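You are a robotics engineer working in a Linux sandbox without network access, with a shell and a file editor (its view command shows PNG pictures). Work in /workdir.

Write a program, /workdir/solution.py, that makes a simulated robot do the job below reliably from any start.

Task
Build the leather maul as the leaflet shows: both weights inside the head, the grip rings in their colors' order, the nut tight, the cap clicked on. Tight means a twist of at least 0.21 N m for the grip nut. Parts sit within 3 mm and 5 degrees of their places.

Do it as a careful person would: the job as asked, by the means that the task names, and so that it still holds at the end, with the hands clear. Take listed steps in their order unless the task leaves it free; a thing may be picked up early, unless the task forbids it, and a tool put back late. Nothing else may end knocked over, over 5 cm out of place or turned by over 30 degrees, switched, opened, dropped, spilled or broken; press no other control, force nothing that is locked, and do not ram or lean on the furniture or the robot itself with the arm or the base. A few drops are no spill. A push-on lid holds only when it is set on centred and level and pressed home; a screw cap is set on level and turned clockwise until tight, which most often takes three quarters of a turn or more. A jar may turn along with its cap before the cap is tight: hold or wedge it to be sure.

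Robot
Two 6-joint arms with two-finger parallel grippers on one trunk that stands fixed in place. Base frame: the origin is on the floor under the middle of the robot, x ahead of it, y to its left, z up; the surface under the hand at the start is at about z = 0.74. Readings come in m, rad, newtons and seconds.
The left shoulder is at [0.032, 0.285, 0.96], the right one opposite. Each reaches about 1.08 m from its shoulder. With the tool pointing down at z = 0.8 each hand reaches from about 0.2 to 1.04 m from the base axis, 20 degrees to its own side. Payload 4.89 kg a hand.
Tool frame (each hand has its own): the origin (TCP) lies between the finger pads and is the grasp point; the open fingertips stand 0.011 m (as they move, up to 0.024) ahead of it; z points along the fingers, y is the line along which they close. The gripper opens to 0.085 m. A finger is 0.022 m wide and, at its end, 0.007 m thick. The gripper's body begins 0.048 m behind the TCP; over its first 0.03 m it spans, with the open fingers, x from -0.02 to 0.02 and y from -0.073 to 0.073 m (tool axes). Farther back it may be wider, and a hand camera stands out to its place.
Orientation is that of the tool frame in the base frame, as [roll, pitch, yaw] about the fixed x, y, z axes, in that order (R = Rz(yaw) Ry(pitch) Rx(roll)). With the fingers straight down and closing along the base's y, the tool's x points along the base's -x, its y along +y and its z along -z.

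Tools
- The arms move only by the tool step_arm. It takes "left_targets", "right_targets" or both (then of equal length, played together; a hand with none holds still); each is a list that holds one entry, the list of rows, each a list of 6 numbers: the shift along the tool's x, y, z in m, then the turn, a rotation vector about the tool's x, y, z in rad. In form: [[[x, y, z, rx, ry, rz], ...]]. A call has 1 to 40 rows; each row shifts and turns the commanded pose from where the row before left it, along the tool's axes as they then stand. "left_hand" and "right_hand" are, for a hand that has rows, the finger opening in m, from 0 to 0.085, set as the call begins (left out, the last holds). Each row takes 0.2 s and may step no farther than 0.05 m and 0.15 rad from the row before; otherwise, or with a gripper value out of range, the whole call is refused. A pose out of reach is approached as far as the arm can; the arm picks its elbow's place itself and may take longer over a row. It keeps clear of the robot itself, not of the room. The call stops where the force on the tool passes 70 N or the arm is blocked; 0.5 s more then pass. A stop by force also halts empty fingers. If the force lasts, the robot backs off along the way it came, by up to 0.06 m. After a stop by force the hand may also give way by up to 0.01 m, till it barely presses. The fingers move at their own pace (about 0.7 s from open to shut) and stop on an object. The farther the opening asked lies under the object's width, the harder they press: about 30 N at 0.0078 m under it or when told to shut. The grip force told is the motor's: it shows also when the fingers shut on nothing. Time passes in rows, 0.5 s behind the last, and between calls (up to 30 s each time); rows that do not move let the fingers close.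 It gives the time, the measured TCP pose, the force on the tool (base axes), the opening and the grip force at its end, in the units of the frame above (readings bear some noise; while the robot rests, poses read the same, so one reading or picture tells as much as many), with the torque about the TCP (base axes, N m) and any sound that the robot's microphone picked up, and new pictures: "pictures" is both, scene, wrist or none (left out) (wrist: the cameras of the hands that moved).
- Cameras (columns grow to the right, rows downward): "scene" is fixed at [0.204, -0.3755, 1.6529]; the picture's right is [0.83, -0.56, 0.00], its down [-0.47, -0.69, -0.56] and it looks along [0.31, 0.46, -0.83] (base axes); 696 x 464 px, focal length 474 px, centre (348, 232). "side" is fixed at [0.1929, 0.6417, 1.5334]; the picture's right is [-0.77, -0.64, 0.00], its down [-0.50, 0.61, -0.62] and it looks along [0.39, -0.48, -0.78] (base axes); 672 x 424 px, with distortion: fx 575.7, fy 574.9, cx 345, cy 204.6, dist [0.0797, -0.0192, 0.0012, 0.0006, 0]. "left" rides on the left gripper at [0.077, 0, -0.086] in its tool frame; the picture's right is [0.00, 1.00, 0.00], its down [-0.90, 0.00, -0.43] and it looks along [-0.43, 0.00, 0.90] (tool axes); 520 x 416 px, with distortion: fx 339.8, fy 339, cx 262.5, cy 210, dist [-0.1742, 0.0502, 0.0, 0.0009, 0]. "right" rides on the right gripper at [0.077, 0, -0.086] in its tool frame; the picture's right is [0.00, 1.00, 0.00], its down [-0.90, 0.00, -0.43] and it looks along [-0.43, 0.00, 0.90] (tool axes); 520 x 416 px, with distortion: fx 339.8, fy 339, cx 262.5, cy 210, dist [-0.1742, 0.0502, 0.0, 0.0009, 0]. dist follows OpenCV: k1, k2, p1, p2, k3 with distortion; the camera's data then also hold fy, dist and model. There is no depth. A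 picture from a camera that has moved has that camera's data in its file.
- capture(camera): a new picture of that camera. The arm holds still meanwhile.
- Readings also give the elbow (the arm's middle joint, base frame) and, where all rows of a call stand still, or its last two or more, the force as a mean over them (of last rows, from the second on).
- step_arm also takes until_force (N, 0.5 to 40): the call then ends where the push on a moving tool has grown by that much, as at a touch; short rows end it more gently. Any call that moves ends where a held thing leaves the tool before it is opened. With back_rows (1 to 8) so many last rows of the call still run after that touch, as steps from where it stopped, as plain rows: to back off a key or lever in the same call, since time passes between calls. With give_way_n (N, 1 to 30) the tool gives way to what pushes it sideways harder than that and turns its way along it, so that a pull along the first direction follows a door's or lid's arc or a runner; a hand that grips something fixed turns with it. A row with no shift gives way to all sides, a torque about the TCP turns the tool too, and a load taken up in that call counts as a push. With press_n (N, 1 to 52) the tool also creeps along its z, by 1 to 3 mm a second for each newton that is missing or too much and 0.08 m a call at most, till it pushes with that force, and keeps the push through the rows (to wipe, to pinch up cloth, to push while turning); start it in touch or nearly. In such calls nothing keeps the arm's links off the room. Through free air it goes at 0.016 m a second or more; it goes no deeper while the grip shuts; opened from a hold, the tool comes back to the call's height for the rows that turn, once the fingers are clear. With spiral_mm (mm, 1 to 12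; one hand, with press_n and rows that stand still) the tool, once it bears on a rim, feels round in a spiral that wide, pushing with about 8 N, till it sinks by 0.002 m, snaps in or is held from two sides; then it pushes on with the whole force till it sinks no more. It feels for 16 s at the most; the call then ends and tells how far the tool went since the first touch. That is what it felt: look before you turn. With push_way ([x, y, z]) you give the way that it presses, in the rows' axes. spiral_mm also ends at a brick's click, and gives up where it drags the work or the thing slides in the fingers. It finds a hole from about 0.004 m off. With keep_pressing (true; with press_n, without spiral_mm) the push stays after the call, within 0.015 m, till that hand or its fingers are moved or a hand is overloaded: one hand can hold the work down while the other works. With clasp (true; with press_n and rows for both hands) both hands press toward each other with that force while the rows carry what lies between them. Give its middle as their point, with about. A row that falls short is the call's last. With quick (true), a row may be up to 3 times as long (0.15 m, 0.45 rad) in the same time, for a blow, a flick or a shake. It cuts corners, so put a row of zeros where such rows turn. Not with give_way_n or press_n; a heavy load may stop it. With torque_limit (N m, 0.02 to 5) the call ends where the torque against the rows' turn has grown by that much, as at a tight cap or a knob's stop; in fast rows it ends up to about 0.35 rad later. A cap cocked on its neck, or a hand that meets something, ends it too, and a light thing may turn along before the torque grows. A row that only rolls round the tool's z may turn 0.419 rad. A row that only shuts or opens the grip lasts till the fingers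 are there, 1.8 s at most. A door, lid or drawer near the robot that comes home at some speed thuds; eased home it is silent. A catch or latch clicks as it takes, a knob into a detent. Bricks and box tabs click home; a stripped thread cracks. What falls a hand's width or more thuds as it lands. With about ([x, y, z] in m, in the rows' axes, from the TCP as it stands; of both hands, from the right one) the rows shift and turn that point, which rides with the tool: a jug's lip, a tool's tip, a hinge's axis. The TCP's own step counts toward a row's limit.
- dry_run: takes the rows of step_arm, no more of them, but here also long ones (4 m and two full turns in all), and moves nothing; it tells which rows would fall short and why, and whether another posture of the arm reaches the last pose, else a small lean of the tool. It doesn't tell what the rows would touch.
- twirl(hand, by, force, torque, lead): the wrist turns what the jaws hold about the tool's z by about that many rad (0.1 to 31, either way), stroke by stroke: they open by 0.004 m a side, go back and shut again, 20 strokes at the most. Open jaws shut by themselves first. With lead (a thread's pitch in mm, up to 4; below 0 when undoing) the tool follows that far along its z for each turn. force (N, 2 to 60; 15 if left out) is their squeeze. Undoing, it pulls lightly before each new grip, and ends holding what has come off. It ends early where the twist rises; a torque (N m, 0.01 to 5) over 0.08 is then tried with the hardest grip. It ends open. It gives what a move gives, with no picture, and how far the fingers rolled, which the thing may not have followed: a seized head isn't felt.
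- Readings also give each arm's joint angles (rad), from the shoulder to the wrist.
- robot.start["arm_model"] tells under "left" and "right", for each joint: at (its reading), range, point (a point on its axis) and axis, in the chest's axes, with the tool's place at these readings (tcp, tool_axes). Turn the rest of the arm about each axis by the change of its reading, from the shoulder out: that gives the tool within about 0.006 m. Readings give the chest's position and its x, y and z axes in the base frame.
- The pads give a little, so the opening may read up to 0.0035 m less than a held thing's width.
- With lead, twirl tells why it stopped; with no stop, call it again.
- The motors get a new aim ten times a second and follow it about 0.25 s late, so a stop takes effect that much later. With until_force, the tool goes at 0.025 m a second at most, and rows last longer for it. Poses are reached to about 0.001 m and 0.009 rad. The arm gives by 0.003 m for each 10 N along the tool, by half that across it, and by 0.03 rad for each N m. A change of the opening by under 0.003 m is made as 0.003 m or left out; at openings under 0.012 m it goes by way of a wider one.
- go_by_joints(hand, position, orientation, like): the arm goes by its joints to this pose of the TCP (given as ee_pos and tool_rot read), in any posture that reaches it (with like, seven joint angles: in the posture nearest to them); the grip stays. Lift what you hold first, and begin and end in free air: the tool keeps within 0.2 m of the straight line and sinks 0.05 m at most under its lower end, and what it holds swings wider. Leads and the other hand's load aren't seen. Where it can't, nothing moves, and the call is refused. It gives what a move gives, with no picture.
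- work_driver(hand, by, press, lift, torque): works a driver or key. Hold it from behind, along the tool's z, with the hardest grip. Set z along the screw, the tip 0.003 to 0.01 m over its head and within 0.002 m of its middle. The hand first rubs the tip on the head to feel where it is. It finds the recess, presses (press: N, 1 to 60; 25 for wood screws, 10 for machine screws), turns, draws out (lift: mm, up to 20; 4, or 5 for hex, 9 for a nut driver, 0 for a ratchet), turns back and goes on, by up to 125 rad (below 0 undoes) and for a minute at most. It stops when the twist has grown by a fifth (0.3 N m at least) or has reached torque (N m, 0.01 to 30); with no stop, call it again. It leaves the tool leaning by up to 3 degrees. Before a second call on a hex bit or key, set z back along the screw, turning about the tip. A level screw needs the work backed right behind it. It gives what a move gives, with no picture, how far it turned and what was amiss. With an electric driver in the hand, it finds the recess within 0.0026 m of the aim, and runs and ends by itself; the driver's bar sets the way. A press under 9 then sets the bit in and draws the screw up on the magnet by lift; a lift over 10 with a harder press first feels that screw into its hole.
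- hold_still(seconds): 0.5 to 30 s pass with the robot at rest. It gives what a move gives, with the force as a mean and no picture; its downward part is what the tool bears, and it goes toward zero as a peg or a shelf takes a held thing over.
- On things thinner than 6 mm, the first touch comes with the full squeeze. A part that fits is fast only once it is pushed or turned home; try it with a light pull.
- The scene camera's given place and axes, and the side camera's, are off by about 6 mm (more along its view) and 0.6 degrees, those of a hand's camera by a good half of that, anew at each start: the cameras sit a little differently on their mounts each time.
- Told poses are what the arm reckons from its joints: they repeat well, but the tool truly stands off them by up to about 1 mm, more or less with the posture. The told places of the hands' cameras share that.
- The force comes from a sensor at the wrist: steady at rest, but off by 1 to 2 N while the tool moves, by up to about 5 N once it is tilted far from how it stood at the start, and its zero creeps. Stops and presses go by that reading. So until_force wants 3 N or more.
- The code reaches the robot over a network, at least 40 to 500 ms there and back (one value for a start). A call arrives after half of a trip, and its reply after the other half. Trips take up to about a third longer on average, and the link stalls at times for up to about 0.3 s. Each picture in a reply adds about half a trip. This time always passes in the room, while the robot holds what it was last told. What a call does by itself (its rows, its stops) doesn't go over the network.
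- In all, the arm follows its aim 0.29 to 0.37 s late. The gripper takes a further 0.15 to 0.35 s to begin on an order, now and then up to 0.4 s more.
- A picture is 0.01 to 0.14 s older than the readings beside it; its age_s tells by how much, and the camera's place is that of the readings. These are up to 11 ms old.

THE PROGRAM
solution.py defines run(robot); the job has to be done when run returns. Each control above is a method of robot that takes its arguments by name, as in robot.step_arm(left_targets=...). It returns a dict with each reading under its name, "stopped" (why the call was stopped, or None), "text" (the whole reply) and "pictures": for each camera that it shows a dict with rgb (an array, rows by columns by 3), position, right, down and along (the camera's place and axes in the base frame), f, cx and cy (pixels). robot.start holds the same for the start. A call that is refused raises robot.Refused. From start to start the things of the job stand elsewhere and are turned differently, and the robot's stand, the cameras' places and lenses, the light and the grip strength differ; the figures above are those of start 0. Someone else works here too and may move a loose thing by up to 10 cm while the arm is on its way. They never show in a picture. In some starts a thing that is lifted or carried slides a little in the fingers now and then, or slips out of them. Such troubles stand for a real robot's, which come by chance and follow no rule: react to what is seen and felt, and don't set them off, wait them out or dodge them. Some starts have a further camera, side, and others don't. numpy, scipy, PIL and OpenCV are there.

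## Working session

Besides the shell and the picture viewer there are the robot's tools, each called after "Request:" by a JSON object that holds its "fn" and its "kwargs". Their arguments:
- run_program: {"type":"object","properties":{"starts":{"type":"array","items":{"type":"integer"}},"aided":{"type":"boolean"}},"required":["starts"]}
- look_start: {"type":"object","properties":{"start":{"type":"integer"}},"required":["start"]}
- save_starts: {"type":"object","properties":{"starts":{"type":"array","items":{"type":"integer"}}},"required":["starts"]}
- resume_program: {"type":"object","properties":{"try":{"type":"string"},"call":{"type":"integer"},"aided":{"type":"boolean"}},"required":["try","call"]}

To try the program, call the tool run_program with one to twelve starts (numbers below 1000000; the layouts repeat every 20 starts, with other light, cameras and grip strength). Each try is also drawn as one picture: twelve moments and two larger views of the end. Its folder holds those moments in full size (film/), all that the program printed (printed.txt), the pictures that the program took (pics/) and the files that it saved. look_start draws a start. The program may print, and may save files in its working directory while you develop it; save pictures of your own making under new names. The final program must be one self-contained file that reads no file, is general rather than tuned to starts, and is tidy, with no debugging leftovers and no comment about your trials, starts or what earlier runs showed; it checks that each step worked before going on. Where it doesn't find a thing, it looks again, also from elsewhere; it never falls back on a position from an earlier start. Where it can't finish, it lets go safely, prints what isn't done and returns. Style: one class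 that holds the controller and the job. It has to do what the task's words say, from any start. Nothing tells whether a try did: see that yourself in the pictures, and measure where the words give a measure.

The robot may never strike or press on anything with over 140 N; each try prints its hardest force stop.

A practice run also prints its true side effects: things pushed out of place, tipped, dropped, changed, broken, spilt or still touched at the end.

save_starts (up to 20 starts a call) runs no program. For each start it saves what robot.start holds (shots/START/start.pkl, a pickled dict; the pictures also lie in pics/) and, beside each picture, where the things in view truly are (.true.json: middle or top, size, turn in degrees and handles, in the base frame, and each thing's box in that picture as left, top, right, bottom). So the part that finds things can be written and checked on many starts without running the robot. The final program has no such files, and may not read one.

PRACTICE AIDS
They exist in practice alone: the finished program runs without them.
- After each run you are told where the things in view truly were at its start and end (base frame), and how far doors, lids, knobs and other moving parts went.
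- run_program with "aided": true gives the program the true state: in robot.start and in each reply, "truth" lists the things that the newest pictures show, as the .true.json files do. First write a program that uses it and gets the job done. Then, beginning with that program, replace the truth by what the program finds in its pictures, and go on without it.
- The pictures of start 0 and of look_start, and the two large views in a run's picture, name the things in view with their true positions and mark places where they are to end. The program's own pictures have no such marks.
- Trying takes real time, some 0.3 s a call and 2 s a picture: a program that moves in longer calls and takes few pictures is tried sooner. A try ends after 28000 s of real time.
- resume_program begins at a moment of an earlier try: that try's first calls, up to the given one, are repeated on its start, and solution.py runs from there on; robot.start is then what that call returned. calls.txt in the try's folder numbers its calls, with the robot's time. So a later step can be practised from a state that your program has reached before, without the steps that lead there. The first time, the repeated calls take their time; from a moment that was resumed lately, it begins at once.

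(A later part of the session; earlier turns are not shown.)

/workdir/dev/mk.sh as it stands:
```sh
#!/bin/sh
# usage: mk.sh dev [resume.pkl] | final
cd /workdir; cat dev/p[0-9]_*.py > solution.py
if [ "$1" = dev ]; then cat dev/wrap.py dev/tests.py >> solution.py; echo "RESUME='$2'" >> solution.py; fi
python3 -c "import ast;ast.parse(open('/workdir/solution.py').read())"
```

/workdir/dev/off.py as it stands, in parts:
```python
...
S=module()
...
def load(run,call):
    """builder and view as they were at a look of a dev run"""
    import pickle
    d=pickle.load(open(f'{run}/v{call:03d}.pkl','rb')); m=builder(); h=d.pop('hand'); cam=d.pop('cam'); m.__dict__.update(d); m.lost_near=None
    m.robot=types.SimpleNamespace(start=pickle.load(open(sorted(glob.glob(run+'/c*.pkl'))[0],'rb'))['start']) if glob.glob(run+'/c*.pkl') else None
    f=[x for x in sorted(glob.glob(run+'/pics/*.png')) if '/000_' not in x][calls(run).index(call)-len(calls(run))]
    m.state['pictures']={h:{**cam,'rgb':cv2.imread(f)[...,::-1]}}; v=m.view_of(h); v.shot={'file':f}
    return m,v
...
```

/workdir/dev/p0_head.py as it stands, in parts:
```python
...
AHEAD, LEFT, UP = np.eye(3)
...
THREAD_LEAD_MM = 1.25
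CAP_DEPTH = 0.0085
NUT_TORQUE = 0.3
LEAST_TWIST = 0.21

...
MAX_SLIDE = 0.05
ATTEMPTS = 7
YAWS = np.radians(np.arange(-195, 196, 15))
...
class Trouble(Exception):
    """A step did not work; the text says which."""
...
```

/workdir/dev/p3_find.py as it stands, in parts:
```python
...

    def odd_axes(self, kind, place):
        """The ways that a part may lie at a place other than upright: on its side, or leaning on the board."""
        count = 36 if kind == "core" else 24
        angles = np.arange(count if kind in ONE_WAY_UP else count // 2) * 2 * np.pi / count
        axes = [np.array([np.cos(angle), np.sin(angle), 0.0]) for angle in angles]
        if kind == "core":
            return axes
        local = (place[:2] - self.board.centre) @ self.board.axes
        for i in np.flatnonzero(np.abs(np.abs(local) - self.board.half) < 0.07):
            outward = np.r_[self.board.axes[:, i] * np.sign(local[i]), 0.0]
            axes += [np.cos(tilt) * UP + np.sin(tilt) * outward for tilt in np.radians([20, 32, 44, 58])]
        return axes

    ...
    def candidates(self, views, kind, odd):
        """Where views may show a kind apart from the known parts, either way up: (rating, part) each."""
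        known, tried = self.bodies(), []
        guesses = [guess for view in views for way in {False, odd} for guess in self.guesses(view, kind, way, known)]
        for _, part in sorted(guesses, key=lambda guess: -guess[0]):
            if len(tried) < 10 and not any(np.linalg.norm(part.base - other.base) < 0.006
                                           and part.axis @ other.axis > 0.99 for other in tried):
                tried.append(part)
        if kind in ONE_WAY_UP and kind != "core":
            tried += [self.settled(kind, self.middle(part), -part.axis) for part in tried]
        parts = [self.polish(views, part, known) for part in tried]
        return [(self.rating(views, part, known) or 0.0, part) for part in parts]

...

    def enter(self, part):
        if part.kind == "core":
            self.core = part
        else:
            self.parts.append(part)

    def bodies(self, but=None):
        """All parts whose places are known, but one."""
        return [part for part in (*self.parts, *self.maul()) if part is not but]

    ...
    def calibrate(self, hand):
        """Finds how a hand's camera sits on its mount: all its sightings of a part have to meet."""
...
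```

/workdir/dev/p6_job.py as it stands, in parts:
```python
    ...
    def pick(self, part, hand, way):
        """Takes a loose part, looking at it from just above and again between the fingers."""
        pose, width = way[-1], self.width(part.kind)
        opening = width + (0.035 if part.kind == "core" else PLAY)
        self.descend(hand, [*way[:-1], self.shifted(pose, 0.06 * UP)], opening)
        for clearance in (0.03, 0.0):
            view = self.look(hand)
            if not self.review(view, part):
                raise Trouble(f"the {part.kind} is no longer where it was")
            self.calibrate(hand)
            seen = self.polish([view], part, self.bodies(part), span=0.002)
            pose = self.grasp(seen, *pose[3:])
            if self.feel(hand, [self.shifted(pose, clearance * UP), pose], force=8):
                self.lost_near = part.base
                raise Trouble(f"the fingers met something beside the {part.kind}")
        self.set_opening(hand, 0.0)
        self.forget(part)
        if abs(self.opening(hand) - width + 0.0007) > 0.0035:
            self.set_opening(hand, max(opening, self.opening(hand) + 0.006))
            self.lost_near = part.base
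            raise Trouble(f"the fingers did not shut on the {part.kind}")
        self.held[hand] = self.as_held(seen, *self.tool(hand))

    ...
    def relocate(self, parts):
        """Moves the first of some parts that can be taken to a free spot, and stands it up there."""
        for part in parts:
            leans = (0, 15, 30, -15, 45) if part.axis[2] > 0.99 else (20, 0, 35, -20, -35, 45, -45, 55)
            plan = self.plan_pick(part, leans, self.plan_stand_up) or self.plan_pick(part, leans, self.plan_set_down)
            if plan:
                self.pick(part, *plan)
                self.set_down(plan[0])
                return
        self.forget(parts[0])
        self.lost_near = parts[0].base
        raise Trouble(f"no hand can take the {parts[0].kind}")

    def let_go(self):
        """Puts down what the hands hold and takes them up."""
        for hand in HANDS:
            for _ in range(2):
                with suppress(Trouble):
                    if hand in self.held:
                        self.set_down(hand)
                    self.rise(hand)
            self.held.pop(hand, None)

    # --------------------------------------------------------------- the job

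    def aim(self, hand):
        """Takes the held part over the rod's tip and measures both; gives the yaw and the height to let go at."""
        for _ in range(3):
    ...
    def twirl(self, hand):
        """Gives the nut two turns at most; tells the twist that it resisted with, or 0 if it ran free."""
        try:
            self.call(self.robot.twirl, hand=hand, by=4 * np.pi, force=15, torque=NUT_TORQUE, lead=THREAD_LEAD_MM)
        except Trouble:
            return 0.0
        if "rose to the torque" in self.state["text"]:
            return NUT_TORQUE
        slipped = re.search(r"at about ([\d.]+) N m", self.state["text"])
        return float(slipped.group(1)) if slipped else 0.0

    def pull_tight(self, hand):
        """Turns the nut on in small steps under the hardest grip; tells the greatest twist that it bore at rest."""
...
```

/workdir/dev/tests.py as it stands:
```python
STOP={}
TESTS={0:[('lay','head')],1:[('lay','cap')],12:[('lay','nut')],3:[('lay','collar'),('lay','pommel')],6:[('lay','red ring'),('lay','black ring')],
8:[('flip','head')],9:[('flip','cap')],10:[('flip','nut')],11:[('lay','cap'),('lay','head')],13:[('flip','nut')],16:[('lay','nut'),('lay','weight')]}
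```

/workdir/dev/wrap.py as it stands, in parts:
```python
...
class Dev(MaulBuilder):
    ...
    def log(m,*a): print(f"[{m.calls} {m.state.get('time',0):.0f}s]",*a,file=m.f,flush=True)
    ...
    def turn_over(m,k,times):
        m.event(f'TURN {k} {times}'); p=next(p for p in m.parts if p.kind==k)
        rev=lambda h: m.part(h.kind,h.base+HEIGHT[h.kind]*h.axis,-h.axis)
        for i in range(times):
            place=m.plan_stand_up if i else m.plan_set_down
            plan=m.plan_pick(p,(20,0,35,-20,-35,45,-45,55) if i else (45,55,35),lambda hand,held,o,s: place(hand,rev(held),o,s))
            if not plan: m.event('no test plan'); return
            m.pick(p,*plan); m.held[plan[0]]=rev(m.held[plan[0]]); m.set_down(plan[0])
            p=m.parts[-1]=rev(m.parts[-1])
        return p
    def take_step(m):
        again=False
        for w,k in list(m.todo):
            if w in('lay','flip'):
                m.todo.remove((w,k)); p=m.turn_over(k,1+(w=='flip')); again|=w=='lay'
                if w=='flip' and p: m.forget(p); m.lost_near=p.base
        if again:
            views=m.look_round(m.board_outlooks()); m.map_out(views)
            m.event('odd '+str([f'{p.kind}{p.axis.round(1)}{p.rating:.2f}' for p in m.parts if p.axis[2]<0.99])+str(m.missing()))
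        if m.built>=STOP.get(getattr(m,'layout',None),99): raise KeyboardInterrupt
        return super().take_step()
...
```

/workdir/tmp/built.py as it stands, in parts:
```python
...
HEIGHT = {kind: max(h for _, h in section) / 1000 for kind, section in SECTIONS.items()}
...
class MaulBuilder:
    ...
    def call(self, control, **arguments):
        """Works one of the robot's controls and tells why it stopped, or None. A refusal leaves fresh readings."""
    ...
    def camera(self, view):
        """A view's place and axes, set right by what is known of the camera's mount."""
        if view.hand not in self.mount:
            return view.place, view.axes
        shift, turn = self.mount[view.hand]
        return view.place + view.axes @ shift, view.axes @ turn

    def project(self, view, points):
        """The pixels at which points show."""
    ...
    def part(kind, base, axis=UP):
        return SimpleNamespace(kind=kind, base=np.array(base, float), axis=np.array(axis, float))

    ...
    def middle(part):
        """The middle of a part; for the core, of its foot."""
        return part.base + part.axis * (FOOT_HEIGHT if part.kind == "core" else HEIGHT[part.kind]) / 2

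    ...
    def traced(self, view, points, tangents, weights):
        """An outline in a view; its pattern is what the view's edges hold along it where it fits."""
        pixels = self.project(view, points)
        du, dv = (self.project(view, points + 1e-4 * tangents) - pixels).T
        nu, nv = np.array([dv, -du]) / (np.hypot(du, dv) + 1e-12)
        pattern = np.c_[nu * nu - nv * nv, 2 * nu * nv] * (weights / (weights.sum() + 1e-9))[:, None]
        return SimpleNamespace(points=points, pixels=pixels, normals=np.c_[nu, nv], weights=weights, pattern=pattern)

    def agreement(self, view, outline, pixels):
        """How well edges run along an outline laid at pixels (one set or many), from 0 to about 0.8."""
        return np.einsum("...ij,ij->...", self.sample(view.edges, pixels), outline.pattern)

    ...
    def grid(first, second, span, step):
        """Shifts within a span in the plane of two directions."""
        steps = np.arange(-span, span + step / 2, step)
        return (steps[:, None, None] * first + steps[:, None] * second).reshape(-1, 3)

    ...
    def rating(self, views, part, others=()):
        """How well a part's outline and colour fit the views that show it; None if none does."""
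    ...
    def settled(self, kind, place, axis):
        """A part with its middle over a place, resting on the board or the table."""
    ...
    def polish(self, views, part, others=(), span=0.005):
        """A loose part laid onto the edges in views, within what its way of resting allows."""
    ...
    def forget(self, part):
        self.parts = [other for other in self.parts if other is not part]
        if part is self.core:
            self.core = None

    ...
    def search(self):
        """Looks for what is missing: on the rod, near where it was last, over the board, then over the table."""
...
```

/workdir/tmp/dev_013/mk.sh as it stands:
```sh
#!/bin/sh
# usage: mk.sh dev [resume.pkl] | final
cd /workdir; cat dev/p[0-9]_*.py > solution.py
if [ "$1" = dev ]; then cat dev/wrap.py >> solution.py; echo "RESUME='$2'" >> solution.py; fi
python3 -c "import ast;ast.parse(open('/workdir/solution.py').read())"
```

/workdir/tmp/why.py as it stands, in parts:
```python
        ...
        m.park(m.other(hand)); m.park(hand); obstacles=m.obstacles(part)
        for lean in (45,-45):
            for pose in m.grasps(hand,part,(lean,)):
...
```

```bash
cd /workdir; cat > tmp/way3.py <<'EOF'
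import sys,re; sys.path.insert(0,'dev')
from off import *
RINGS={'nut':(4.6,8),'cap':(3,10.4),'head':(16,26)}
def boss(m,v,p):
    a=np.linspace(0,2*np.pi,32,endpoint=False)[:,None]; top=m.middle(p)+[0,0,S.HEIGHT[p.kind]/2]
    out=np.cos(a)*S.AHEAD+np.sin(a)*S.LEFT; sh=m.grid(S.AHEAD,S.LEFT,0.004,0.0003); sc=[]
    for r in RINGS[p.kind]:
        o=m.traced(v,top+r/1000*out,np.cross(S.UP,out),np.ones(32)); sc.append(m.agreement(v,o,m.project(v,o.points+sh[:,None])))
    return np.min(sc,axis=0).max()
for K,name in (('nut','grip nut'),('cap','end cap'),('head','maul head')):
  rows={0:[],1:[]}
  for r in sorted(glob.glob('runs/01[34567]_*')+glob.glob('runs/026_*')):
    L=[l for l in open(r+'/log.txt') if f'review {K}' in l]
    for i,l in enumerate(L):
        c=int(re.match(r'\[(\d+)',l).group(1)); tilt=re.search(r'/(\d+)$',l.strip())
        if not tilt or int(tilt.group(1)) not in (0,180): continue
        try: m,v=load(r,c)
        except Exception: continue
        t=[t for t in m.state['truth'] if t['name']==name][0]; p=m.polish([v],m.settled(K,np.array(t['centre']),S.UP)); b=boss(m,v,p)
        e=m.camera(v)[0]-p.base
        if t['tilt']==180: print(K,'flipped',r,c,np.round(b,2),'slope',np.hypot(*e[:2])/e[2])
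        else: rows[i%2].append([b,np.hypot(*e[:2])/e[2]])
  for k in rows: print(K,'upright look',k,len(rows[k])); print(np.percentile(rows[k],[0,5,50,95,100],axis=0).T)
EOF
OMP_NUM_THREADS=1 python3 tmp/way3.py
```

```text
nut flipped runs/026_start130 303 0.55 slope 0.4482718333378772
nut flipped runs/026_start130 305 0.49 slope 0.6942626384858482
nut upright look 0 45
[[0.07 0.07 0.12 0.17 0.18]
 [0.02 0.04 0.45 0.54 1.11]]
nut upright look 1 44
[[0.06 0.07 0.11 0.15 0.22]
 [0.02 0.05 0.68 0.72 2.32]]
cap flipped runs/026_start129 423 0.4 slope 1.073947222736185
cap flipped runs/026_start129 425 0.65 slope 2.350705122923001
cap upright look 0 52
[[0.07 0.1  0.32 0.6  0.62]
 [0.07 0.09 0.44 1.04 1.08]]
cap upright look 1 52
[[0.07 0.09 0.17 0.47 0.64]
 [0.1  0.13 0.66 2.35 2.41]]
head upright look 0 55
[[-0.    0.    0.01  0.02  0.02]
 [ 0.03  0.07  0.14  0.16  0.17]]
head upright look 1 53
[[0.01 0.01 0.01 0.02 0.02]
 [0.1  0.14 0.19 0.22 0.23]]
```

```bash
cd /workdir; grep -h "twirl {" runs/0*/log.txt | sed -E 's/.*(strokes: [0-9]+)//' | sed -E 's/[0-9]+\.[0-9]+/N/g' | sort | uniq -c | sort -rn | head; grep -h "twirl {" runs/0*/log.txt | sed -E 's/.*fingers rolled: ([0-9.-]+) \| strokes: ([0-9]+).*/\1 \2/' | sort | uniq -c | sort -rn | head -8; cat dev/lint.py
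```

```text
     97  | stopped: the twist at the wrist rose to the torque asked for
     71 
      3  ['stopped', 'text', 'time', 'chest position', 'chest axes', 'fingers rolled', 'strokes', 'truth', 'pictures']
      1  | stopped: the twist at the wrist rose to the torque asked for ['stopped', 'text', 'time', 'chest position', 'chest axes', 'fingers rolled', 'strokes', 'truth', 'pictures']
      1  | stopped: it turns too hard, or the strokes slip, at about N N m
     47 0.0 2
     28 12.566 6
     28 12.497 6
      9 12.566 5
      6 0.803 2
      5 12.497 5
      4 0.628 2
      4 0.454 2
import ast,re,collections
src=open('/workdir/solution.py').read()
for i,l in enumerate(src.split('\n'),1):
    if len(l)>120 or l!=l.rstrip(): print('line',i,len(l))
t=ast.parse(src)
loads=collections.Counter(n.id for n in ast.walk(t) if isinstance(n,ast.Name) and isinstance(n.ctx,ast.Load))
attrs=collections.Counter(n.attr for n in ast.walk(t) if isinstance(n,ast.Attribute) and isinstance(n.ctx,ast.Load))
for n in t.body:
    if isinstance(n,(ast.Import,ast.ImportFrom)):
        for a in n.names:
            if not loads[a.asname or a.name]: print('unused import',a.name)
    if isinstance(n,ast.Assign):
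        for x in ast.walk(n.targets[0]):
            if isinstance(x,ast.Name) and not loads[x.id]: print('unused const',x.id)
for f in ast.walk(t):
    if isinstance(f,ast.FunctionDef):
        if not attrs[f.name] and not loads[f.name] and f.name not in('run','__init__'): print('unused fn',f.name)
        st={n.id for n in ast.walk(f) if isinstance(n,ast.Name) and isinstance(n.ctx,ast.Store)}|{a.arg for a in f.args.args}
        ld={n.id for n in ast.walk(f) if isinstance(n,ast.Name) and isinstance(n.ctx,ast.Load)}
        if st-ld-{'_'}: print('unused local',f.name,st-ld-{'_'})
print(len(src.split('\n')),'lines')
```

```bash
cd /workdir; python3 - <<'EOF'
import re
def sub(f,a,b):
    s=open(f).read(); assert s.count(a)==1,(f,a,s.count(a)); open(f,'w').write(s.replace(a,b))
sub('dev/p0_head.py','ATTEMPTS = 7','ATTEMPTS = 10')
sub('dev/p0_head.py','CAP_DEPTH = 0.0085\n','CAP_DEPTH = 0.0085\nNUT_BOSS_RIMS = (0.0046, 0.008)\n')
sub('dev/p6_job.py','''            leans = (0, 15, 30, -15, 45) if part.axis[2] > 0.99 else (20, 0, 35, -20, -35, 45, -45, 55)
''','''            if part.axis[2] > 0.99:
                leans = (0, 15, 30, -15, 45)
            elif part.axis[2] > 0.3 or part.kind == "core":
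                leans = (20, 0, 35, -20, -35, 45, -45, 55)
            else:
                leans = (45, -45, 20, 0, -20)
''')
sub('dev/p6_job.py','''            self.calibrate(hand)
            seen = self.polish([view], part, self.bodies(part), span=0.002)
''','''            if part.axis[2] > 0.99 and self.upside_down(view, part):
                self.forget(part)
                self.enter(self.turned_over(part))
                raise Trouble(f"the {part.kind} stands upside down")
            self.calibrate(hand)
            seen = self.polish([view], part, self.bodies(part), span=0.002)
''')
sub('dev/p6_job.py','''        try:
            self.call(self.robot.twirl, hand=hand, by=4 * np.pi, force=15, torque=NUT_TORQUE, lead=THREAD_LEAD_MM)
        except Trouble:
            return 0.0
        if "rose to the torque" in self.state["text"]:
            return NUT_TORQUE
        slipped = re.search(r"at about ([\\d.]+) N m", self.state["text"])
        return float(slipped.group(1)) if slipped else 0.0
''','''        with suppress(Trouble):
            for _ in range(2):
                self.call(self.robot.twirl, hand=hand, by=2 * np.pi, force=15, torque=NUT_TORQUE, lead=THREAD_LEAD_MM)
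                if "rose to the torque" in self.state["text"]:
                    return NUT_TORQUE
                slipped = re.search(r"at about ([\\d.]+) N m", self.state["text"])
                if slipped:
                    return float(slipped.group(1))
        return 0.0
''')
sub('dev/p3_find.py','''            tried += [self.settled(kind, self.middle(part), -part.axis) for part in tried]
''','''            tried += [self.turned_over(part) for part in tried]
''')
sub('dev/p3_find.py','''    def odd_axes(self, kind, place):
''','''    def turned_over(self, part):
        """A part end for end in its place."""
        return self.settled(part.kind, self.middle(part), -part.axis)

    def odd_axes(self, kind, place):
''')
sub('dev/p3_find.py','''    def enter(self, part):
''','''    def upside_down(self, view, part):
        """Whether a close view shows the underside of a part that was taken for upright."""
        if part.kind == "nut":
            angles = np.linspace(0, 2 * np.pi, 32, endpoint=False)[:, None]
            outward = np.cos(angles) * AHEAD + np.sin(angles) * LEFT
            tops = part.base + HEIGHT["nut"] * UP + self.grid(AHEAD, LEFT, 0.004, 0.0003)[:, None]
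            rim = self.traced(view, tops.mean(axis=0) + NUT_BOSS_RIMS[1] * outward, np.cross(UP, outward), np.ones(32))
            scores = [self.agreement(view, rim, self.project(view, tops + r * outward)) for r in NUT_BOSS_RIMS]
            return np.min(scores, axis=0).max() > 0.33
        if part.kind not in ("head", "cap"):
            return False
        others = self.bodies(part)
        upright, over = (self.rating([view], self.polish([view], way, others), others)
                         for way in (part, self.turned_over(part)))
        return (over or 0.0) > (upright or 1.0) + 0.03

    def enter(self, part):
''')
EOF
cat > tmp/way4.py <<'EOF'
import sys,re; sys.path.insert(0,'dev')
from off import *
from collections import Counter
cnt=Counter()
for K,name in (('nut','grip nut'),('cap','end cap'),('head','maul head')):
  for r in sorted(glob.glob('runs/01[34567]_*')+glob.glob('runs/026_*')):
    L=[l for l in open(r+'/log.txt') if f'review {K}' in l]
    for i,l in enumerate(L):
        c=int(re.match(r'\[(\d+)',l).group(1)); tilt=re.search(r'/(\d+)$',l.strip())
        if not tilt or int(tilt.group(1)) not in (0,180): continue
        try: m,v=load(r,c)
        except Exception: continue
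        t=[t for t in m.state['truth'] if t['name']==name][0]; m.parts=[p for p in m.parts if p.kind!=K]
        p=m.polish([v],m.settled(K,np.array(t['centre']),S.UP),m.bodies()); m.parts.append(p); u=bool(m.upside_down(v,p))
        cnt[K,t['tilt'],u]+=1
        if u!=(t['tilt']==180): print('WRONG',K,r,c)
print(cnt)
EOF
OMP_NUM_THREADS=1 python3 tmp/way4.py; sh dev/mk.sh final; python3 dev/lint.py
```

```text
Counter({('head', 0, False): 108, ('cap', 0, False): 104, ('nut', 0, False): 89, ('nut', 180, True): 2, ('cap', 180, True): 2})
1665 lines
```

```bash
cd /workdir; python3 - <<'EOF'
def sub(f,a,b):
    s=open(f).read(); assert s.count(a)==1,(f,a,s.count(a)); open(f,'w').write(s.replace(a,b))
sub('dev/wrap.py',"(20,0,35,-20,-35,45,-45,55) if i else (45,55,35)","(45,-45)")
sub('dev/wrap.py',"""            if w in('lay','flip'):
                m.todo.remove((w,k)); p=m.turn_over(k,1+(w=='flip')); again|=w=='lay'
""","""            if w in('lay','flip','fool'):
                m.todo.remove((w,k)); p=m.turn_over(k,1+(w!='lay')); again|=w=='lay'
                if w=='fool' and p: m.parts[-1]=m.turned_over(p)
""")
open('dev/tests.py','w').write("""STOP={8:3,1:3}
TESTS={8:[('fool','head')],9:[('fool','cap')],10:[('fool','nut')],13:[('flip','nut')],6:[('lay','red ring'),('lay','black ring'),('lay','cream ring')],
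11:[('flip','cap')],1:[('flip','head')],16:[('lay','nut'),('lay','weight'),('lay','brown ring')]}
""")
EOF
sh dev/mk.sh dev
```

```text
(no output)
```

Request:
{"fn": "run_program", "kwargs": {"starts": [148,149,150,153,146,151,141,156], "aided": true}}

```text
start 148: the program ran to its end; ended at 469 s after 131 calls; force stops 0; side effects: none; picture: runs/027_start148/film.png
truly, at the start (base frame, m): maul core middle [0.514, 0.086, 0.863], turned 104.0 degrees; maul weight middle [0.54, 0.232, 0.762], turned 36.0 degrees; maul weight middle [0.598, 0.283, 0.762], turned -172.0 degrees; maul head middle [0.541, 0.395, 0.782], turned 71.0 degrees; brass collar middle [0.777, 0.172, 0.757], turned -170.0 degrees; black grip ring middle [0.672, 0.027, 0.759], turned -20.0 degrees; brown grip ring middle [0.551, -0.157, 0.759], turned -113.0 degrees; cream grip ring middle [0.735, -0.161, 0.759], turned -68.0 degrees; red grip ring middle [0.522, 0.012, 0.759], turned 76.0 degrees; red grip ring middle [0.727, -0.293, 0.759], turned 177.0 degrees; cream grip ring middle [0.509, -0.096, 0.759], turned 84.0 degrees; brown grip ring middle [0.706, 0.14, 0.759], turned 179.0 degrees; black grip ring middle [0.515, -0.272, 0.759], turned 13.0 degrees; pommel disc middle [0.623, 0.143, 0.757], turned -99.0 degrees; grip nut middle [0.773, 0.252, 0.759], turned -159.0 degrees; end cap middle [0.759, 0.074, 0.76], turned 144.0 degrees
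truly, at the end (base frame, m): maul core middle [0.513, 0.086, 0.863], turned 104.0 degrees; maul weight middle [0.513, 0.086, 0.77], turned 21.0 degrees; maul weight middle [0.513, 0.086, 0.79], turned -128.0 degrees; maul head middle [0.514, 0.086, 0.79], turned -52.0 degrees; brass collar middle [0.777, 0.172, 0.757], turned -170.0 degrees; black grip ring middle [0.672, 0.027, 0.759], turned -20.0 degrees; brown grip ring middle [0.551, -0.157, 0.759], turned -113.0 degrees; cream grip ring middle [0.735, -0.161, 0.759], turned -68.0 degrees; red grip ring middle [0.522, 0.012, 0.759], turned 76.0 degrees; red grip ring middle [0.727, -0.293, 0.759], turned 177.0 degrees; cream grip ring middle [0.509, -0.096, 0.759], turned 83.0 degrees; brown grip ring middle [0.706, 0.14, 0.759], turned 179.0 degrees; black grip ring middle [0.515, -0.272, 0.759], turned 13.0 degrees; pommel disc middle [0.623, 0.143, 0.757], turned -99.0 degrees; grip nut middle [0.773, 0.252, 0.759], turned -159.0 degrees; end cap middle [0.759, 0.074, 0.76], turned 144.0 degrees
built 3 tight False t 469 cpu 75 top 0.7518; 23:TURN head 2; 31:set down head; 45:set down head; 86:TROUBLE the head stands upside down; 95:set down head; 97:TROUBLE the head slipped out of the fingers; 98:search ['head']; 109:set down head

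start 149: the program ran to its end; ended at 1143 s after 345 calls; force stops 0; side effects: none; picture: runs/027_start149/film.png
truly, at the start (base frame, m): maul core middle [0.591, -0.048, 0.863], turned 134.0 degrees; maul weight middle [0.563, 0.063, 0.762], turned -37.0 degrees; maul weight middle [0.6, 0.269, 0.762], turned 6.0 degrees; maul head middle [0.619, 0.381, 0.782], turned -33.0 degrees; brass collar middle [0.719, 0.086, 0.757], turned -35.0 degrees; black grip ring middle [0.635, 0.135, 0.759], turned 111.0 degrees; brown grip ring middle [0.678, -0.284, 0.759], turned -83.0 degrees; cream grip ring middle [0.73, -0.27, 0.759], turned -176.0 degrees; red grip ring middle [0.564, 0.162, 0.759], turned 81.0 degrees; red grip ring middle [0.76, -0.325, 0.759], turned -115.0 degrees; cream grip ring middle [0.539, -0.139, 0.759], turned 144.0 degrees; brown grip ring middle [0.7, -0.036, 0.759], turned 84.0 degrees; black grip ring middle [0.662, -0.363, 0.759], turned -13.0 degrees; pommel disc middle [0.824, 0.073, 0.757], turned -113.0 degrees; grip nut middle [0.699, 0.22, 0.759], turned -19.0 degrees; end cap middle [0.823, 0.182, 0.76], turned 85.0 degrees
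truly, at the end (base frame, m): maul core middle [0.592, -0.045, 0.863], turned 133.0 degrees; maul weight middle [0.592, -0.044, 0.77], turned -67.0 degrees; maul weight middle [0.592, -0.044, 0.79], turned 51.0 degrees; maul head middle [0.592, -0.044, 0.79], turned 12.0 degrees; brass collar middle [0.592, -0.044, 0.825], turned -51.0 degrees; black grip ring middle [0.592, -0.044, 0.931], turned 108.0 degrees; brown grip ring middle [0.592, -0.045, 0.85], turned -54.0 degrees; cream grip ring middle [0.592, -0.045, 0.864], turned -160.0 degrees; red grip ring middle [0.592, -0.045, 0.891], turned 78.0 degrees; red grip ring middle [0.592, -0.044, 0.877], turned -120.0 degrees; cream grip ring middle [0.592, -0.044, 0.904], turned 146.0 degrees; brown grip ring middle [0.592, -0.045, 0.917], turned 83.0 degrees; black grip ring middle [0.592, -0.044, 0.837], turned -35.0 degrees; pommel disc middle [0.592, -0.044, 0.943], turned -173.0 degrees; grip nut middle [0.592, -0.045, 0.955], turned -57.0 degrees; end cap middle [0.592, -0.045, 0.973], turned 83.0 degrees
built 15 tight True t 1142 cpu 102 top 0.7519; 23:TURN cap 2; 31:set down cap; 38:no test plan; 114:jam black ring at 0.089; 307:pull 0.33/12; 322:set down cap; 339:heard: snap | stopped in row 6 (left hand): the force on the tool changed by as much as was asked; the commanded pose now lies on the row's line, as far along as the tool got

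start 150: the program ran to its end; ended at 1130 s after 347 calls; force stops 0; side effects: none; picture: runs/027_start150/film.png
truly, at the start (base frame, m): maul core middle [0.489, 0.178, 0.863], turned 165.0 degrees; maul weight middle [0.554, -0.027, 0.762], turned 11.0 degrees; maul weight middle [0.492, 0.244, 0.762], turned -8.0 degrees; maul head middle [0.602, 0.299, 0.782], turned 25.0 degrees; brass collar middle [0.734, 0.081, 0.757], turned -55.0 degrees; black grip ring middle [0.767, -0.063, 0.759], turned 76.0 degrees; brown grip ring middle [0.528, -0.275, 0.759], turned 76.0 degrees; cream grip ring middle [0.693, -0.26, 0.759], turned -78.0 degrees; red grip ring middle [0.585, -0.075, 0.759], turned -90.0 degrees; red grip ring middle [0.755, -0.219, 0.759], turned 63.0 degrees; cream grip ring middle [0.543, -0.141, 0.759], turned 18.0 degrees; brown grip ring middle [0.663, -0.168, 0.759], turned 14.0 degrees; black grip ring middle [0.535, -0.215, 0.759], turned 5.0 degrees; pommel disc middle [0.6, 0.173, 0.757], turned 74.0 degrees; grip nut middle [0.671, 0.097, 0.759], turned -173.0 degrees; end cap middle [0.739, 0.009, 0.76], turned -151.0 degrees
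truly, at the end (base frame, m): maul core middle [0.49, 0.177, 0.863], turned 166.0 degrees; maul weight middle [0.49, 0.177, 0.79], turned -34.0 degrees; maul weight middle [0.49, 0.177, 0.77], turned -24.0 degrees; maul head middle [0.49, 0.176, 0.79], turned 10.0 degrees; brass collar middle [0.49, 0.177, 0.825], turned -84.0 degrees; black grip ring middle [0.49, 0.177, 0.931], turned 76.0 degrees; brown grip ring middle [0.49, 0.176, 0.85], turned 60.0 degrees; cream grip ring middle [0.49, 0.177, 0.864], turned -54.0 degrees; red grip ring middle [0.49, 0.177, 0.89], turned -90.0 degrees; red grip ring middle [0.49, 0.177, 0.877], turned 55.0 degrees; cream grip ring middle [0.49, 0.177, 0.904], turned 18.0 degrees; brown grip ring middle [0.49, 0.177, 0.917], turned 15.0 degrees; black grip ring middle [0.49, 0.176, 0.837], turned -114.0 degrees; pommel disc middle [0.49, 0.177, 0.943], turned 74.0 degrees; grip nut middle [0.49, 0.177, 0.955], turned 106.0 degrees; end cap middle [0.49, 0.177, 0.973], turned -151.0 degrees
built 15 tight True t 1130 cpu 142 top 0.7523; 23:TURN nut 2; 31:set down nut; 38:no test plan; 249:set down nut; 320:pull 0.34/17; 341:heard: snap | stopped in row 6 (left hand): the force on the tool changed by as much as was asked; the commanded pose now lies on the row's line, as far along as the tool got

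start 153: the program ran to its end; ended at 1218 s after 393 calls; force stops 0; side effects: none; picture: runs/027_start153/film.png
truly, at the start (base frame, m): maul core middle [0.621, 0.032, 0.863], turned 46.0 degrees; maul weight middle [0.632, 0.118, 0.762], turned 122.0 degrees; maul weight middle [0.599, 0.24, 0.762], turned 88.0 degrees; maul head middle [0.593, 0.307, 0.782], turned 50.0 degrees; brass collar middle [0.854, -0.113, 0.757], turned 156.0 degrees; black grip ring middle [0.82, -0.035, 0.759], turned 130.0 degrees; brown grip ring middle [0.622, -0.332, 0.759], turned -133.0 degrees; cream grip ring middle [0.79, -0.328, 0.759], turned -163.0 degrees; red grip ring middle [0.662, -0.081, 0.759], turned -149.0 degrees; red grip ring middle [0.774, -0.192, 0.759], turned -73.0 degrees; cream grip ring middle [0.621, -0.139, 0.759], turned -164.0 degrees; brown grip ring middle [0.833, -0.176, 0.759], turned 80.0 degrees; black grip ring middle [0.691, -0.224, 0.759], turned -10.0 degrees; pommel disc middle [0.846, 0.241, 0.757], turned -110.0 degrees; grip nut middle [0.706, 0.022, 0.759], turned 32.0 degrees; end cap middle [0.823, 0.069, 0.76], turned 152.0 degrees
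truly, at the end (base frame, m): maul core middle [0.623, 0.034, 0.863], turned 46.0 degrees; maul weight middle [0.623, 0.034, 0.77], turned 151.0 degrees; maul weight middle [0.623, 0.034, 0.79], turned 179.0 degrees; maul head middle [0.623, 0.034, 0.79], turned 95.0 degrees; brass collar middle [0.623, 0.034, 0.825], turned -161.0 degrees; black grip ring middle [0.623, 0.034, 0.931], turned 133.0 degrees; brown grip ring middle [0.623, 0.034, 0.85], turned -149.0 degrees; cream grip ring middle [0.623, 0.034, 0.904], turned -166.0 degrees; red grip ring middle [0.623, 0.034, 0.89], turned -150.0 degrees; red grip ring middle [0.623, 0.034, 0.877], turned -74.0 degrees; cream grip ring middle [0.623, 0.034, 0.864], turned -164.0 degrees; brown grip ring middle [0.623, 0.034, 0.917], turned 79.0 degrees; black grip ring middle [0.623, 0.034, 0.837], turned 4.0 degrees; pommel disc middle [0.623, 0.034, 0.943], turned -107.0 degrees; grip nut middle [0.623, 0.034, 0.955], turned 7.0 degrees; end cap middle [0.623, 0.034, 0.973], turned 137.0 degrees
built 15 tight True t 1218 cpu 111 top 0.7519; 24:TURN nut 2; 32:set down nut; 39:no test plan; 93:gone ['black ring']; 96:heard: thud | stopped in row 8 (right hand): the held thing left the tool; the commanded pose is now the measured one; 97:TROUBLE the collar slipped out of the fingers; 97:search ['collar', 'black ring']; 233:heard: thud | stopped in row 9 (right hand): the held thing left the tool; the commanded pose is now the measured one; 234:TROUBLE the black ring slipped out of the fingers; 234:search ['black ring']; 280:set down nut; 352:pull 0.05/25; 368:pull 0.33/4; 387:heard: snap | stopped in row 6 (left hand): the force on the tool changed by as much as was asked; the commanded pose now lies on the row's line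, as far along as the tool got

start 146: the program ran to its end; ended at 1603 s after 460 calls; force stops 0; side effects: none; picture: runs/027_start146/film.png
truly, at the start (base frame, m): maul core middle [0.583, 0.134, 0.863], turned 163.0 degrees; maul weight middle [0.56, 0.217, 0.762], turned 32.0 degrees; maul weight middle [0.538, 0.271, 0.762], turned -138.0 degrees; maul head middle [0.562, 0.365, 0.782], turned -49.0 degrees; brass collar middle [0.783, 0.198, 0.757], turned -105.0 degrees; black grip ring middle [0.745, -0.158, 0.759], turned -95.0 degrees; brown grip ring middle [0.567, -0.215, 0.759], turned 53.0 degrees; cream grip ring middle [0.708, -0.237, 0.759], turned 40.0 degrees; red grip ring middle [0.547, -0.112, 0.759], turned -130.0 degrees; red grip ring middle [0.709, -0.351, 0.759], turned 25.0 degrees; cream grip ring middle [0.604, -0.126, 0.759], turned -13.0 degrees; brown grip ring middle [0.829, -0.044, 0.759], turned -85.0 degrees; black grip ring middle [0.654, -0.313, 0.759], turned -101.0 degrees; pommel disc middle [0.802, 0.097, 0.757], turned -56.0 degrees; grip nut middle [0.726, 0.106, 0.759], turned -112.0 degrees; end cap middle [0.71, -0.022, 0.76], turned 103.0 degrees
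truly, at the end (base frame, m): maul core middle [0.584, 0.136, 0.863], turned 162.0 degrees; maul weight middle [0.584, 0.137, 0.77], turned 62.0 degrees; maul weight middle [0.583, 0.137, 0.79], turned -63.0 degrees; maul head middle [0.584, 0.137, 0.79], turned -4.0 degrees; brass collar middle [0.583, 0.136, 0.825], turned -136.0 degrees; black grip ring middle [0.584, 0.136, 0.837], turned -66.0 degrees; brown grip ring middle [0.583, 0.137, 0.85], turned 23.0 degrees; cream grip ring middle [0.584, 0.136, 0.864], turned 38.0 degrees; red grip ring middle [0.584, 0.137, 0.877], turned -128.0 degrees; red grip ring middle [0.584, 0.137, 0.891], turned 158.0 degrees; cream grip ring middle [0.584, 0.137, 0.904], turned -32.0 degrees; brown grip ring middle [0.583, 0.137, 0.917], turned -146.0 degrees; black grip ring middle [0.583, 0.137, 0.931], turned -33.0 degrees; pommel disc middle [0.583, 0.137, 0.943], turned -57.0 degrees; grip nut middle [0.584, 0.136, 0.955], turned -156.0 degrees; end cap middle [0.584, 0.136, 0.973], turned 116.0 degrees
built 15 tight True t 1603 cpu 185 top 0.7521; 24:TURN red ring 1; 32:set down red ring; 38:TURN black ring 1; 45:set down black ring; 51:TURN cream ring 1; 58:set down cream ring; 82:odd ['black ring[1.  0.2 0. ]0.75', 'red ring[ 0.3  1.  -0. ]0.63', 'cream ring[ 1.   0.2 -0. ]0.48'][]; 217:set down red ring; 247:set down cream ring; 291:set down black ring; 402:pull 0.27/25; 435:pull 0.30/22

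start 151: the program ran to its end; ended at 1251 s after 370 calls; force stops 0; side effects: none; picture: runs/027_start151/film.png
truly, at the start (base frame, m): maul core middle [0.578, -0.165, 0.863], turned 18.0 degrees; maul weight middle [0.499, 0.094, 0.762], turned 90.0 degrees; maul weight middle [0.551, 0.134, 0.762], turned -173.0 degrees; maul head middle [0.529, 0.249, 0.782], turned 155.0 degrees; brass collar middle [0.753, -0.08, 0.757], turned -54.0 degrees; black grip ring middle [0.758, 0.012, 0.759], turned -72.0 degrees; brown grip ring middle [0.581, -0.434, 0.759], turned -3.0 degrees; cream grip ring middle [0.742, -0.424, 0.759], turned -8.0 degrees; red grip ring middle [0.491, -0.167, 0.759], turned 9.0 degrees; red grip ring middle [0.679, -0.315, 0.759], turned 151.0 degrees; cream grip ring middle [0.577, -0.058, 0.759], turned -92.0 degrees; brown grip ring middle [0.781, -0.151, 0.759], turned 157.0 degrees; black grip ring middle [0.491, -0.316, 0.759], turned -12.0 degrees; pommel disc middle [0.703, 0.114, 0.757], turned 64.0 degrees; grip nut middle [0.724, -0.192, 0.759], turned 5.0 degrees; end cap middle [0.702, 0.021, 0.76], turned -16.0 degrees
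truly, at the end (base frame, m): maul core middle [0.578, -0.164, 0.863], turned 18.0 degrees; maul weight middle [0.578, -0.165, 0.77], turned -165.0 degrees; maul weight middle [0.579, -0.165, 0.79], turned -158.0 degrees; maul head middle [0.579, -0.165, 0.79], turned -175.0 degrees; brass collar middle [0.579, -0.164, 0.825], turned -84.0 degrees; black grip ring middle [0.578, -0.164, 0.837], turned -101.0 degrees; brown grip ring middle [0.578, -0.164, 0.85], turned -49.0 degrees; cream grip ring middle [0.578, -0.164, 0.864], turned 0.0 degrees; red grip ring middle [0.578, -0.164, 0.891], turned 30.0 degrees; red grip ring middle [0.578, -0.164, 0.877], turned 150.0 degrees; cream grip ring middle [0.578, -0.164, 0.904], turned -94.0 degrees; brown grip ring middle [0.578, -0.164, 0.917], turned 158.0 degrees; black grip ring middle [0.578, -0.164, 0.931], turned -13.0 degrees; pommel disc middle [0.578, -0.164, 0.943], turned 77.0 degrees; grip nut middle [0.578, -0.164, 0.955], turned -22.0 degrees; end cap middle [0.578, -0.164, 0.973], turned -10.0 degrees
built 15 tight True t 1251 cpu 106 top 0.7523; 24:TURN cap 2; 31:set down cap; 38:no test plan; 237:heard: thud | stopped in row 6 (left hand): the held thing left the tool; the commanded pose is now the measured one; 238:TROUBLE the pommel slipped out of the fingers; 239:search ['pommel']; 267:heard: thud | stopped in row 9 (right hand): the held thing left the tool; the commanded pose is now the measured one; 268:TROUBLE the nut slipped out of the fingers; 268:search ['nut']; 331:pull 0.30/11; 347:set down cap

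start 141: the program ran to its end; ended at 359 s after 112 calls; force stops 0; side effects: none; picture: runs/027_start141/film.png
truly, at the start (base frame, m): maul core middle [0.511, 0.051, 0.863], turned -177.0 degrees; maul weight middle [0.525, -0.036, 0.762], turned 103.0 degrees; maul weight middle [0.495, 0.255, 0.762], turned 173.0 degrees; maul head middle [0.564, 0.355, 0.782], turned 68.0 degrees; brass collar middle [0.671, 0.198, 0.757], turned -169.0 degrees; black grip ring middle [0.596, 0.076, 0.759], turned -25.0 degrees; brown grip ring middle [0.552, -0.361, 0.759], turned 102.0 degrees; cream grip ring middle [0.696, -0.359, 0.759], turned -151.0 degrees; red grip ring middle [0.567, -0.155, 0.759], turned 76.0 degrees; red grip ring middle [0.649, -0.243, 0.759], turned 165.0 degrees; cream grip ring middle [0.519, -0.092, 0.759], turned -99.0 degrees; brown grip ring middle [0.754, -0.11, 0.759], turned 30.0 degrees; black grip ring middle [0.612, -0.303, 0.759], turned 149.0 degrees; pommel disc middle [0.709, 0.104, 0.757], turned -64.0 degrees; grip nut middle [0.663, 0.256, 0.759], turned -48.0 degrees; end cap middle [0.744, 0.011, 0.76], turned -141.0 degrees
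truly, at the end (base frame, m): maul core middle [0.511, 0.052, 0.863], turned -177.0 degrees; maul weight middle [0.511, 0.052, 0.77], turned 72.0 degrees; maul weight middle [0.511, 0.052, 0.79], turned 158.0 degrees; maul head middle [0.51, 0.052, 0.79], turned 150.0 degrees; brass collar middle [0.671, 0.198, 0.757], turned -169.0 degrees; black grip ring middle [0.596, 0.076, 0.759], turned -25.0 degrees; brown grip ring middle [0.552, -0.361, 0.759], turned 102.0 degrees; cream grip ring middle [0.696, -0.359, 0.759], turned -151.0 degrees; red grip ring middle [0.567, -0.155, 0.759], turned 76.0 degrees; red grip ring middle [0.649, -0.243, 0.759], turned 165.0 degrees; cream grip ring middle [0.519, -0.092, 0.759], turned -99.0 degrees; brown grip ring middle [0.754, -0.11, 0.759], turned 30.0 degrees; black grip ring middle [0.612, -0.303, 0.759], turned 149.0 degrees; pommel disc middle [0.709, 0.104, 0.757], turned -64.0 degrees; grip nut middle [0.663, 0.256, 0.759], turned -48.0 degrees; end cap middle [0.744, 0.011, 0.76], turned -141.0 degrees
built 3 tight False t 359 cpu 56 top 0.7519; 23:TURN head 2; 31:set down head; 40:gone ['head']; 40:TROUBLE the head is no longer where it was; 41:search ['head']; 86:set down head; 103:jam head at 0.151

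start 156: the program ran to its end; ended at 670 s after 199 calls; force stops 0; side effects: none; picture: runs/027_start156/film.png
truly, at the start (base frame, m): maul core middle [0.577, -0.091, 0.863], turned -81.0 degrees; maul weight middle [0.563, 0.064, 0.762], turned 177.0 degrees; maul weight middle [0.609, 0.096, 0.762], turned -169.0 degrees; maul head middle [0.681, 0.261, 0.782], turned 12.0 degrees; brass collar middle [0.687, 0.001, 0.757], turned -163.0 degrees; black grip ring middle [0.76, -0.081, 0.759], turned 54.0 degrees; brown grip ring middle [0.579, -0.409, 0.759], turned -163.0 degrees; cream grip ring middle [0.763, -0.395, 0.759], turned -62.0 degrees; red grip ring middle [0.591, -0.195, 0.759], turned 47.0 degrees; red grip ring middle [0.737, -0.337, 0.759], turned -114.0 degrees; cream grip ring middle [0.581, -0.304, 0.759], turned 123.0 degrees; brown grip ring middle [0.823, -0.073, 0.759], turned 107.0 degrees; black grip ring middle [0.593, -0.499, 0.759], turned 69.0 degrees; pommel disc middle [0.71, 0.105, 0.757], turned -90.0 degrees; grip nut middle [0.716, -0.173, 0.759], turned 99.0 degrees; end cap middle [0.802, 0.084, 0.76], turned -157.0 degrees
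truly, at the end (base frame, m): maul core middle [0.577, -0.091, 0.863], turned -81.0 degrees; maul weight middle [0.553, 0.196, 0.767], turned 12.0 degrees; maul weight middle [0.577, -0.091, 0.77], turned -123.0 degrees; maul head middle [0.681, 0.261, 0.782], turned 12.0 degrees; brass collar middle [0.687, 0.001, 0.757], turned -163.0 degrees; black grip ring middle [0.76, -0.081, 0.759], turned 54.0 degrees; brown grip ring middle [0.646, -0.394, 0.768], turned -105.0 degrees; cream grip ring middle [0.763, -0.395, 0.759], turned -62.0 degrees; red grip ring middle [0.591, -0.195, 0.759], turned 47.0 degrees; red grip ring middle [0.737, -0.337, 0.759], turned -114.0 degrees; cream grip ring middle [0.581, -0.304, 0.759], turned 123.0 degrees; brown grip ring middle [0.823, -0.073, 0.759], turned 107.0 degrees; black grip ring middle [0.593, -0.499, 0.759], turned 69.0 degrees; pommel disc middle [0.71, 0.105, 0.757], turned -90.0 degrees; grip nut middle [0.731, -0.221, 0.766], turned 105.0 degrees; end cap middle [0.802, 0.084, 0.76], turned -157.0 degrees
Not finished: the weight is no longer where it was. Still to do: weight, head, collar, black ring, brown ring, cream ring, red ring, red ring, cream ring, brown ring, black ring, pommel, nut, cap, tightening the nut.
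built 1 tight False t 670 cpu 168 top 0.7519; 24:TURN nut 1; 32:set down nut; 38:TURN weight 1; 46:set down weight; 52:TURN brown ring 1; 60:set down brown ring; 84:odd ['brown ring[-1.   0.3 -0. ]0.59', 'nut[-1.  -0.2 -0. ]0.47', 'weight[-0.2  1.   0. ]0.41'][]; 108:set down weight; 109:heard: thud | stopped in row 8 (left hand): the held thing left the tool; the commanded pose is now the measured one; 110:TROUBLE the weight slipped out of the fingers; 110:search ['weight']; 119:gone ['weight']; 119:TROUBLE the weight is no longer where it was; 120:search ['weight']; 129:gone ['weight']; 129:TROUBLE the weight is no longer where it was; 130:search ['weight']; 139:gone ['weight']; 139:TROUBLE the weight is no longer where it was; 140:search ['weight']; 149:gone ['weight']; 149:TROUBLE the weight is no longer where it was; 150:search ['weight']; 159:gone ['weight']; 159:TROUBLE the weight is no longer where it was; 160:se
```

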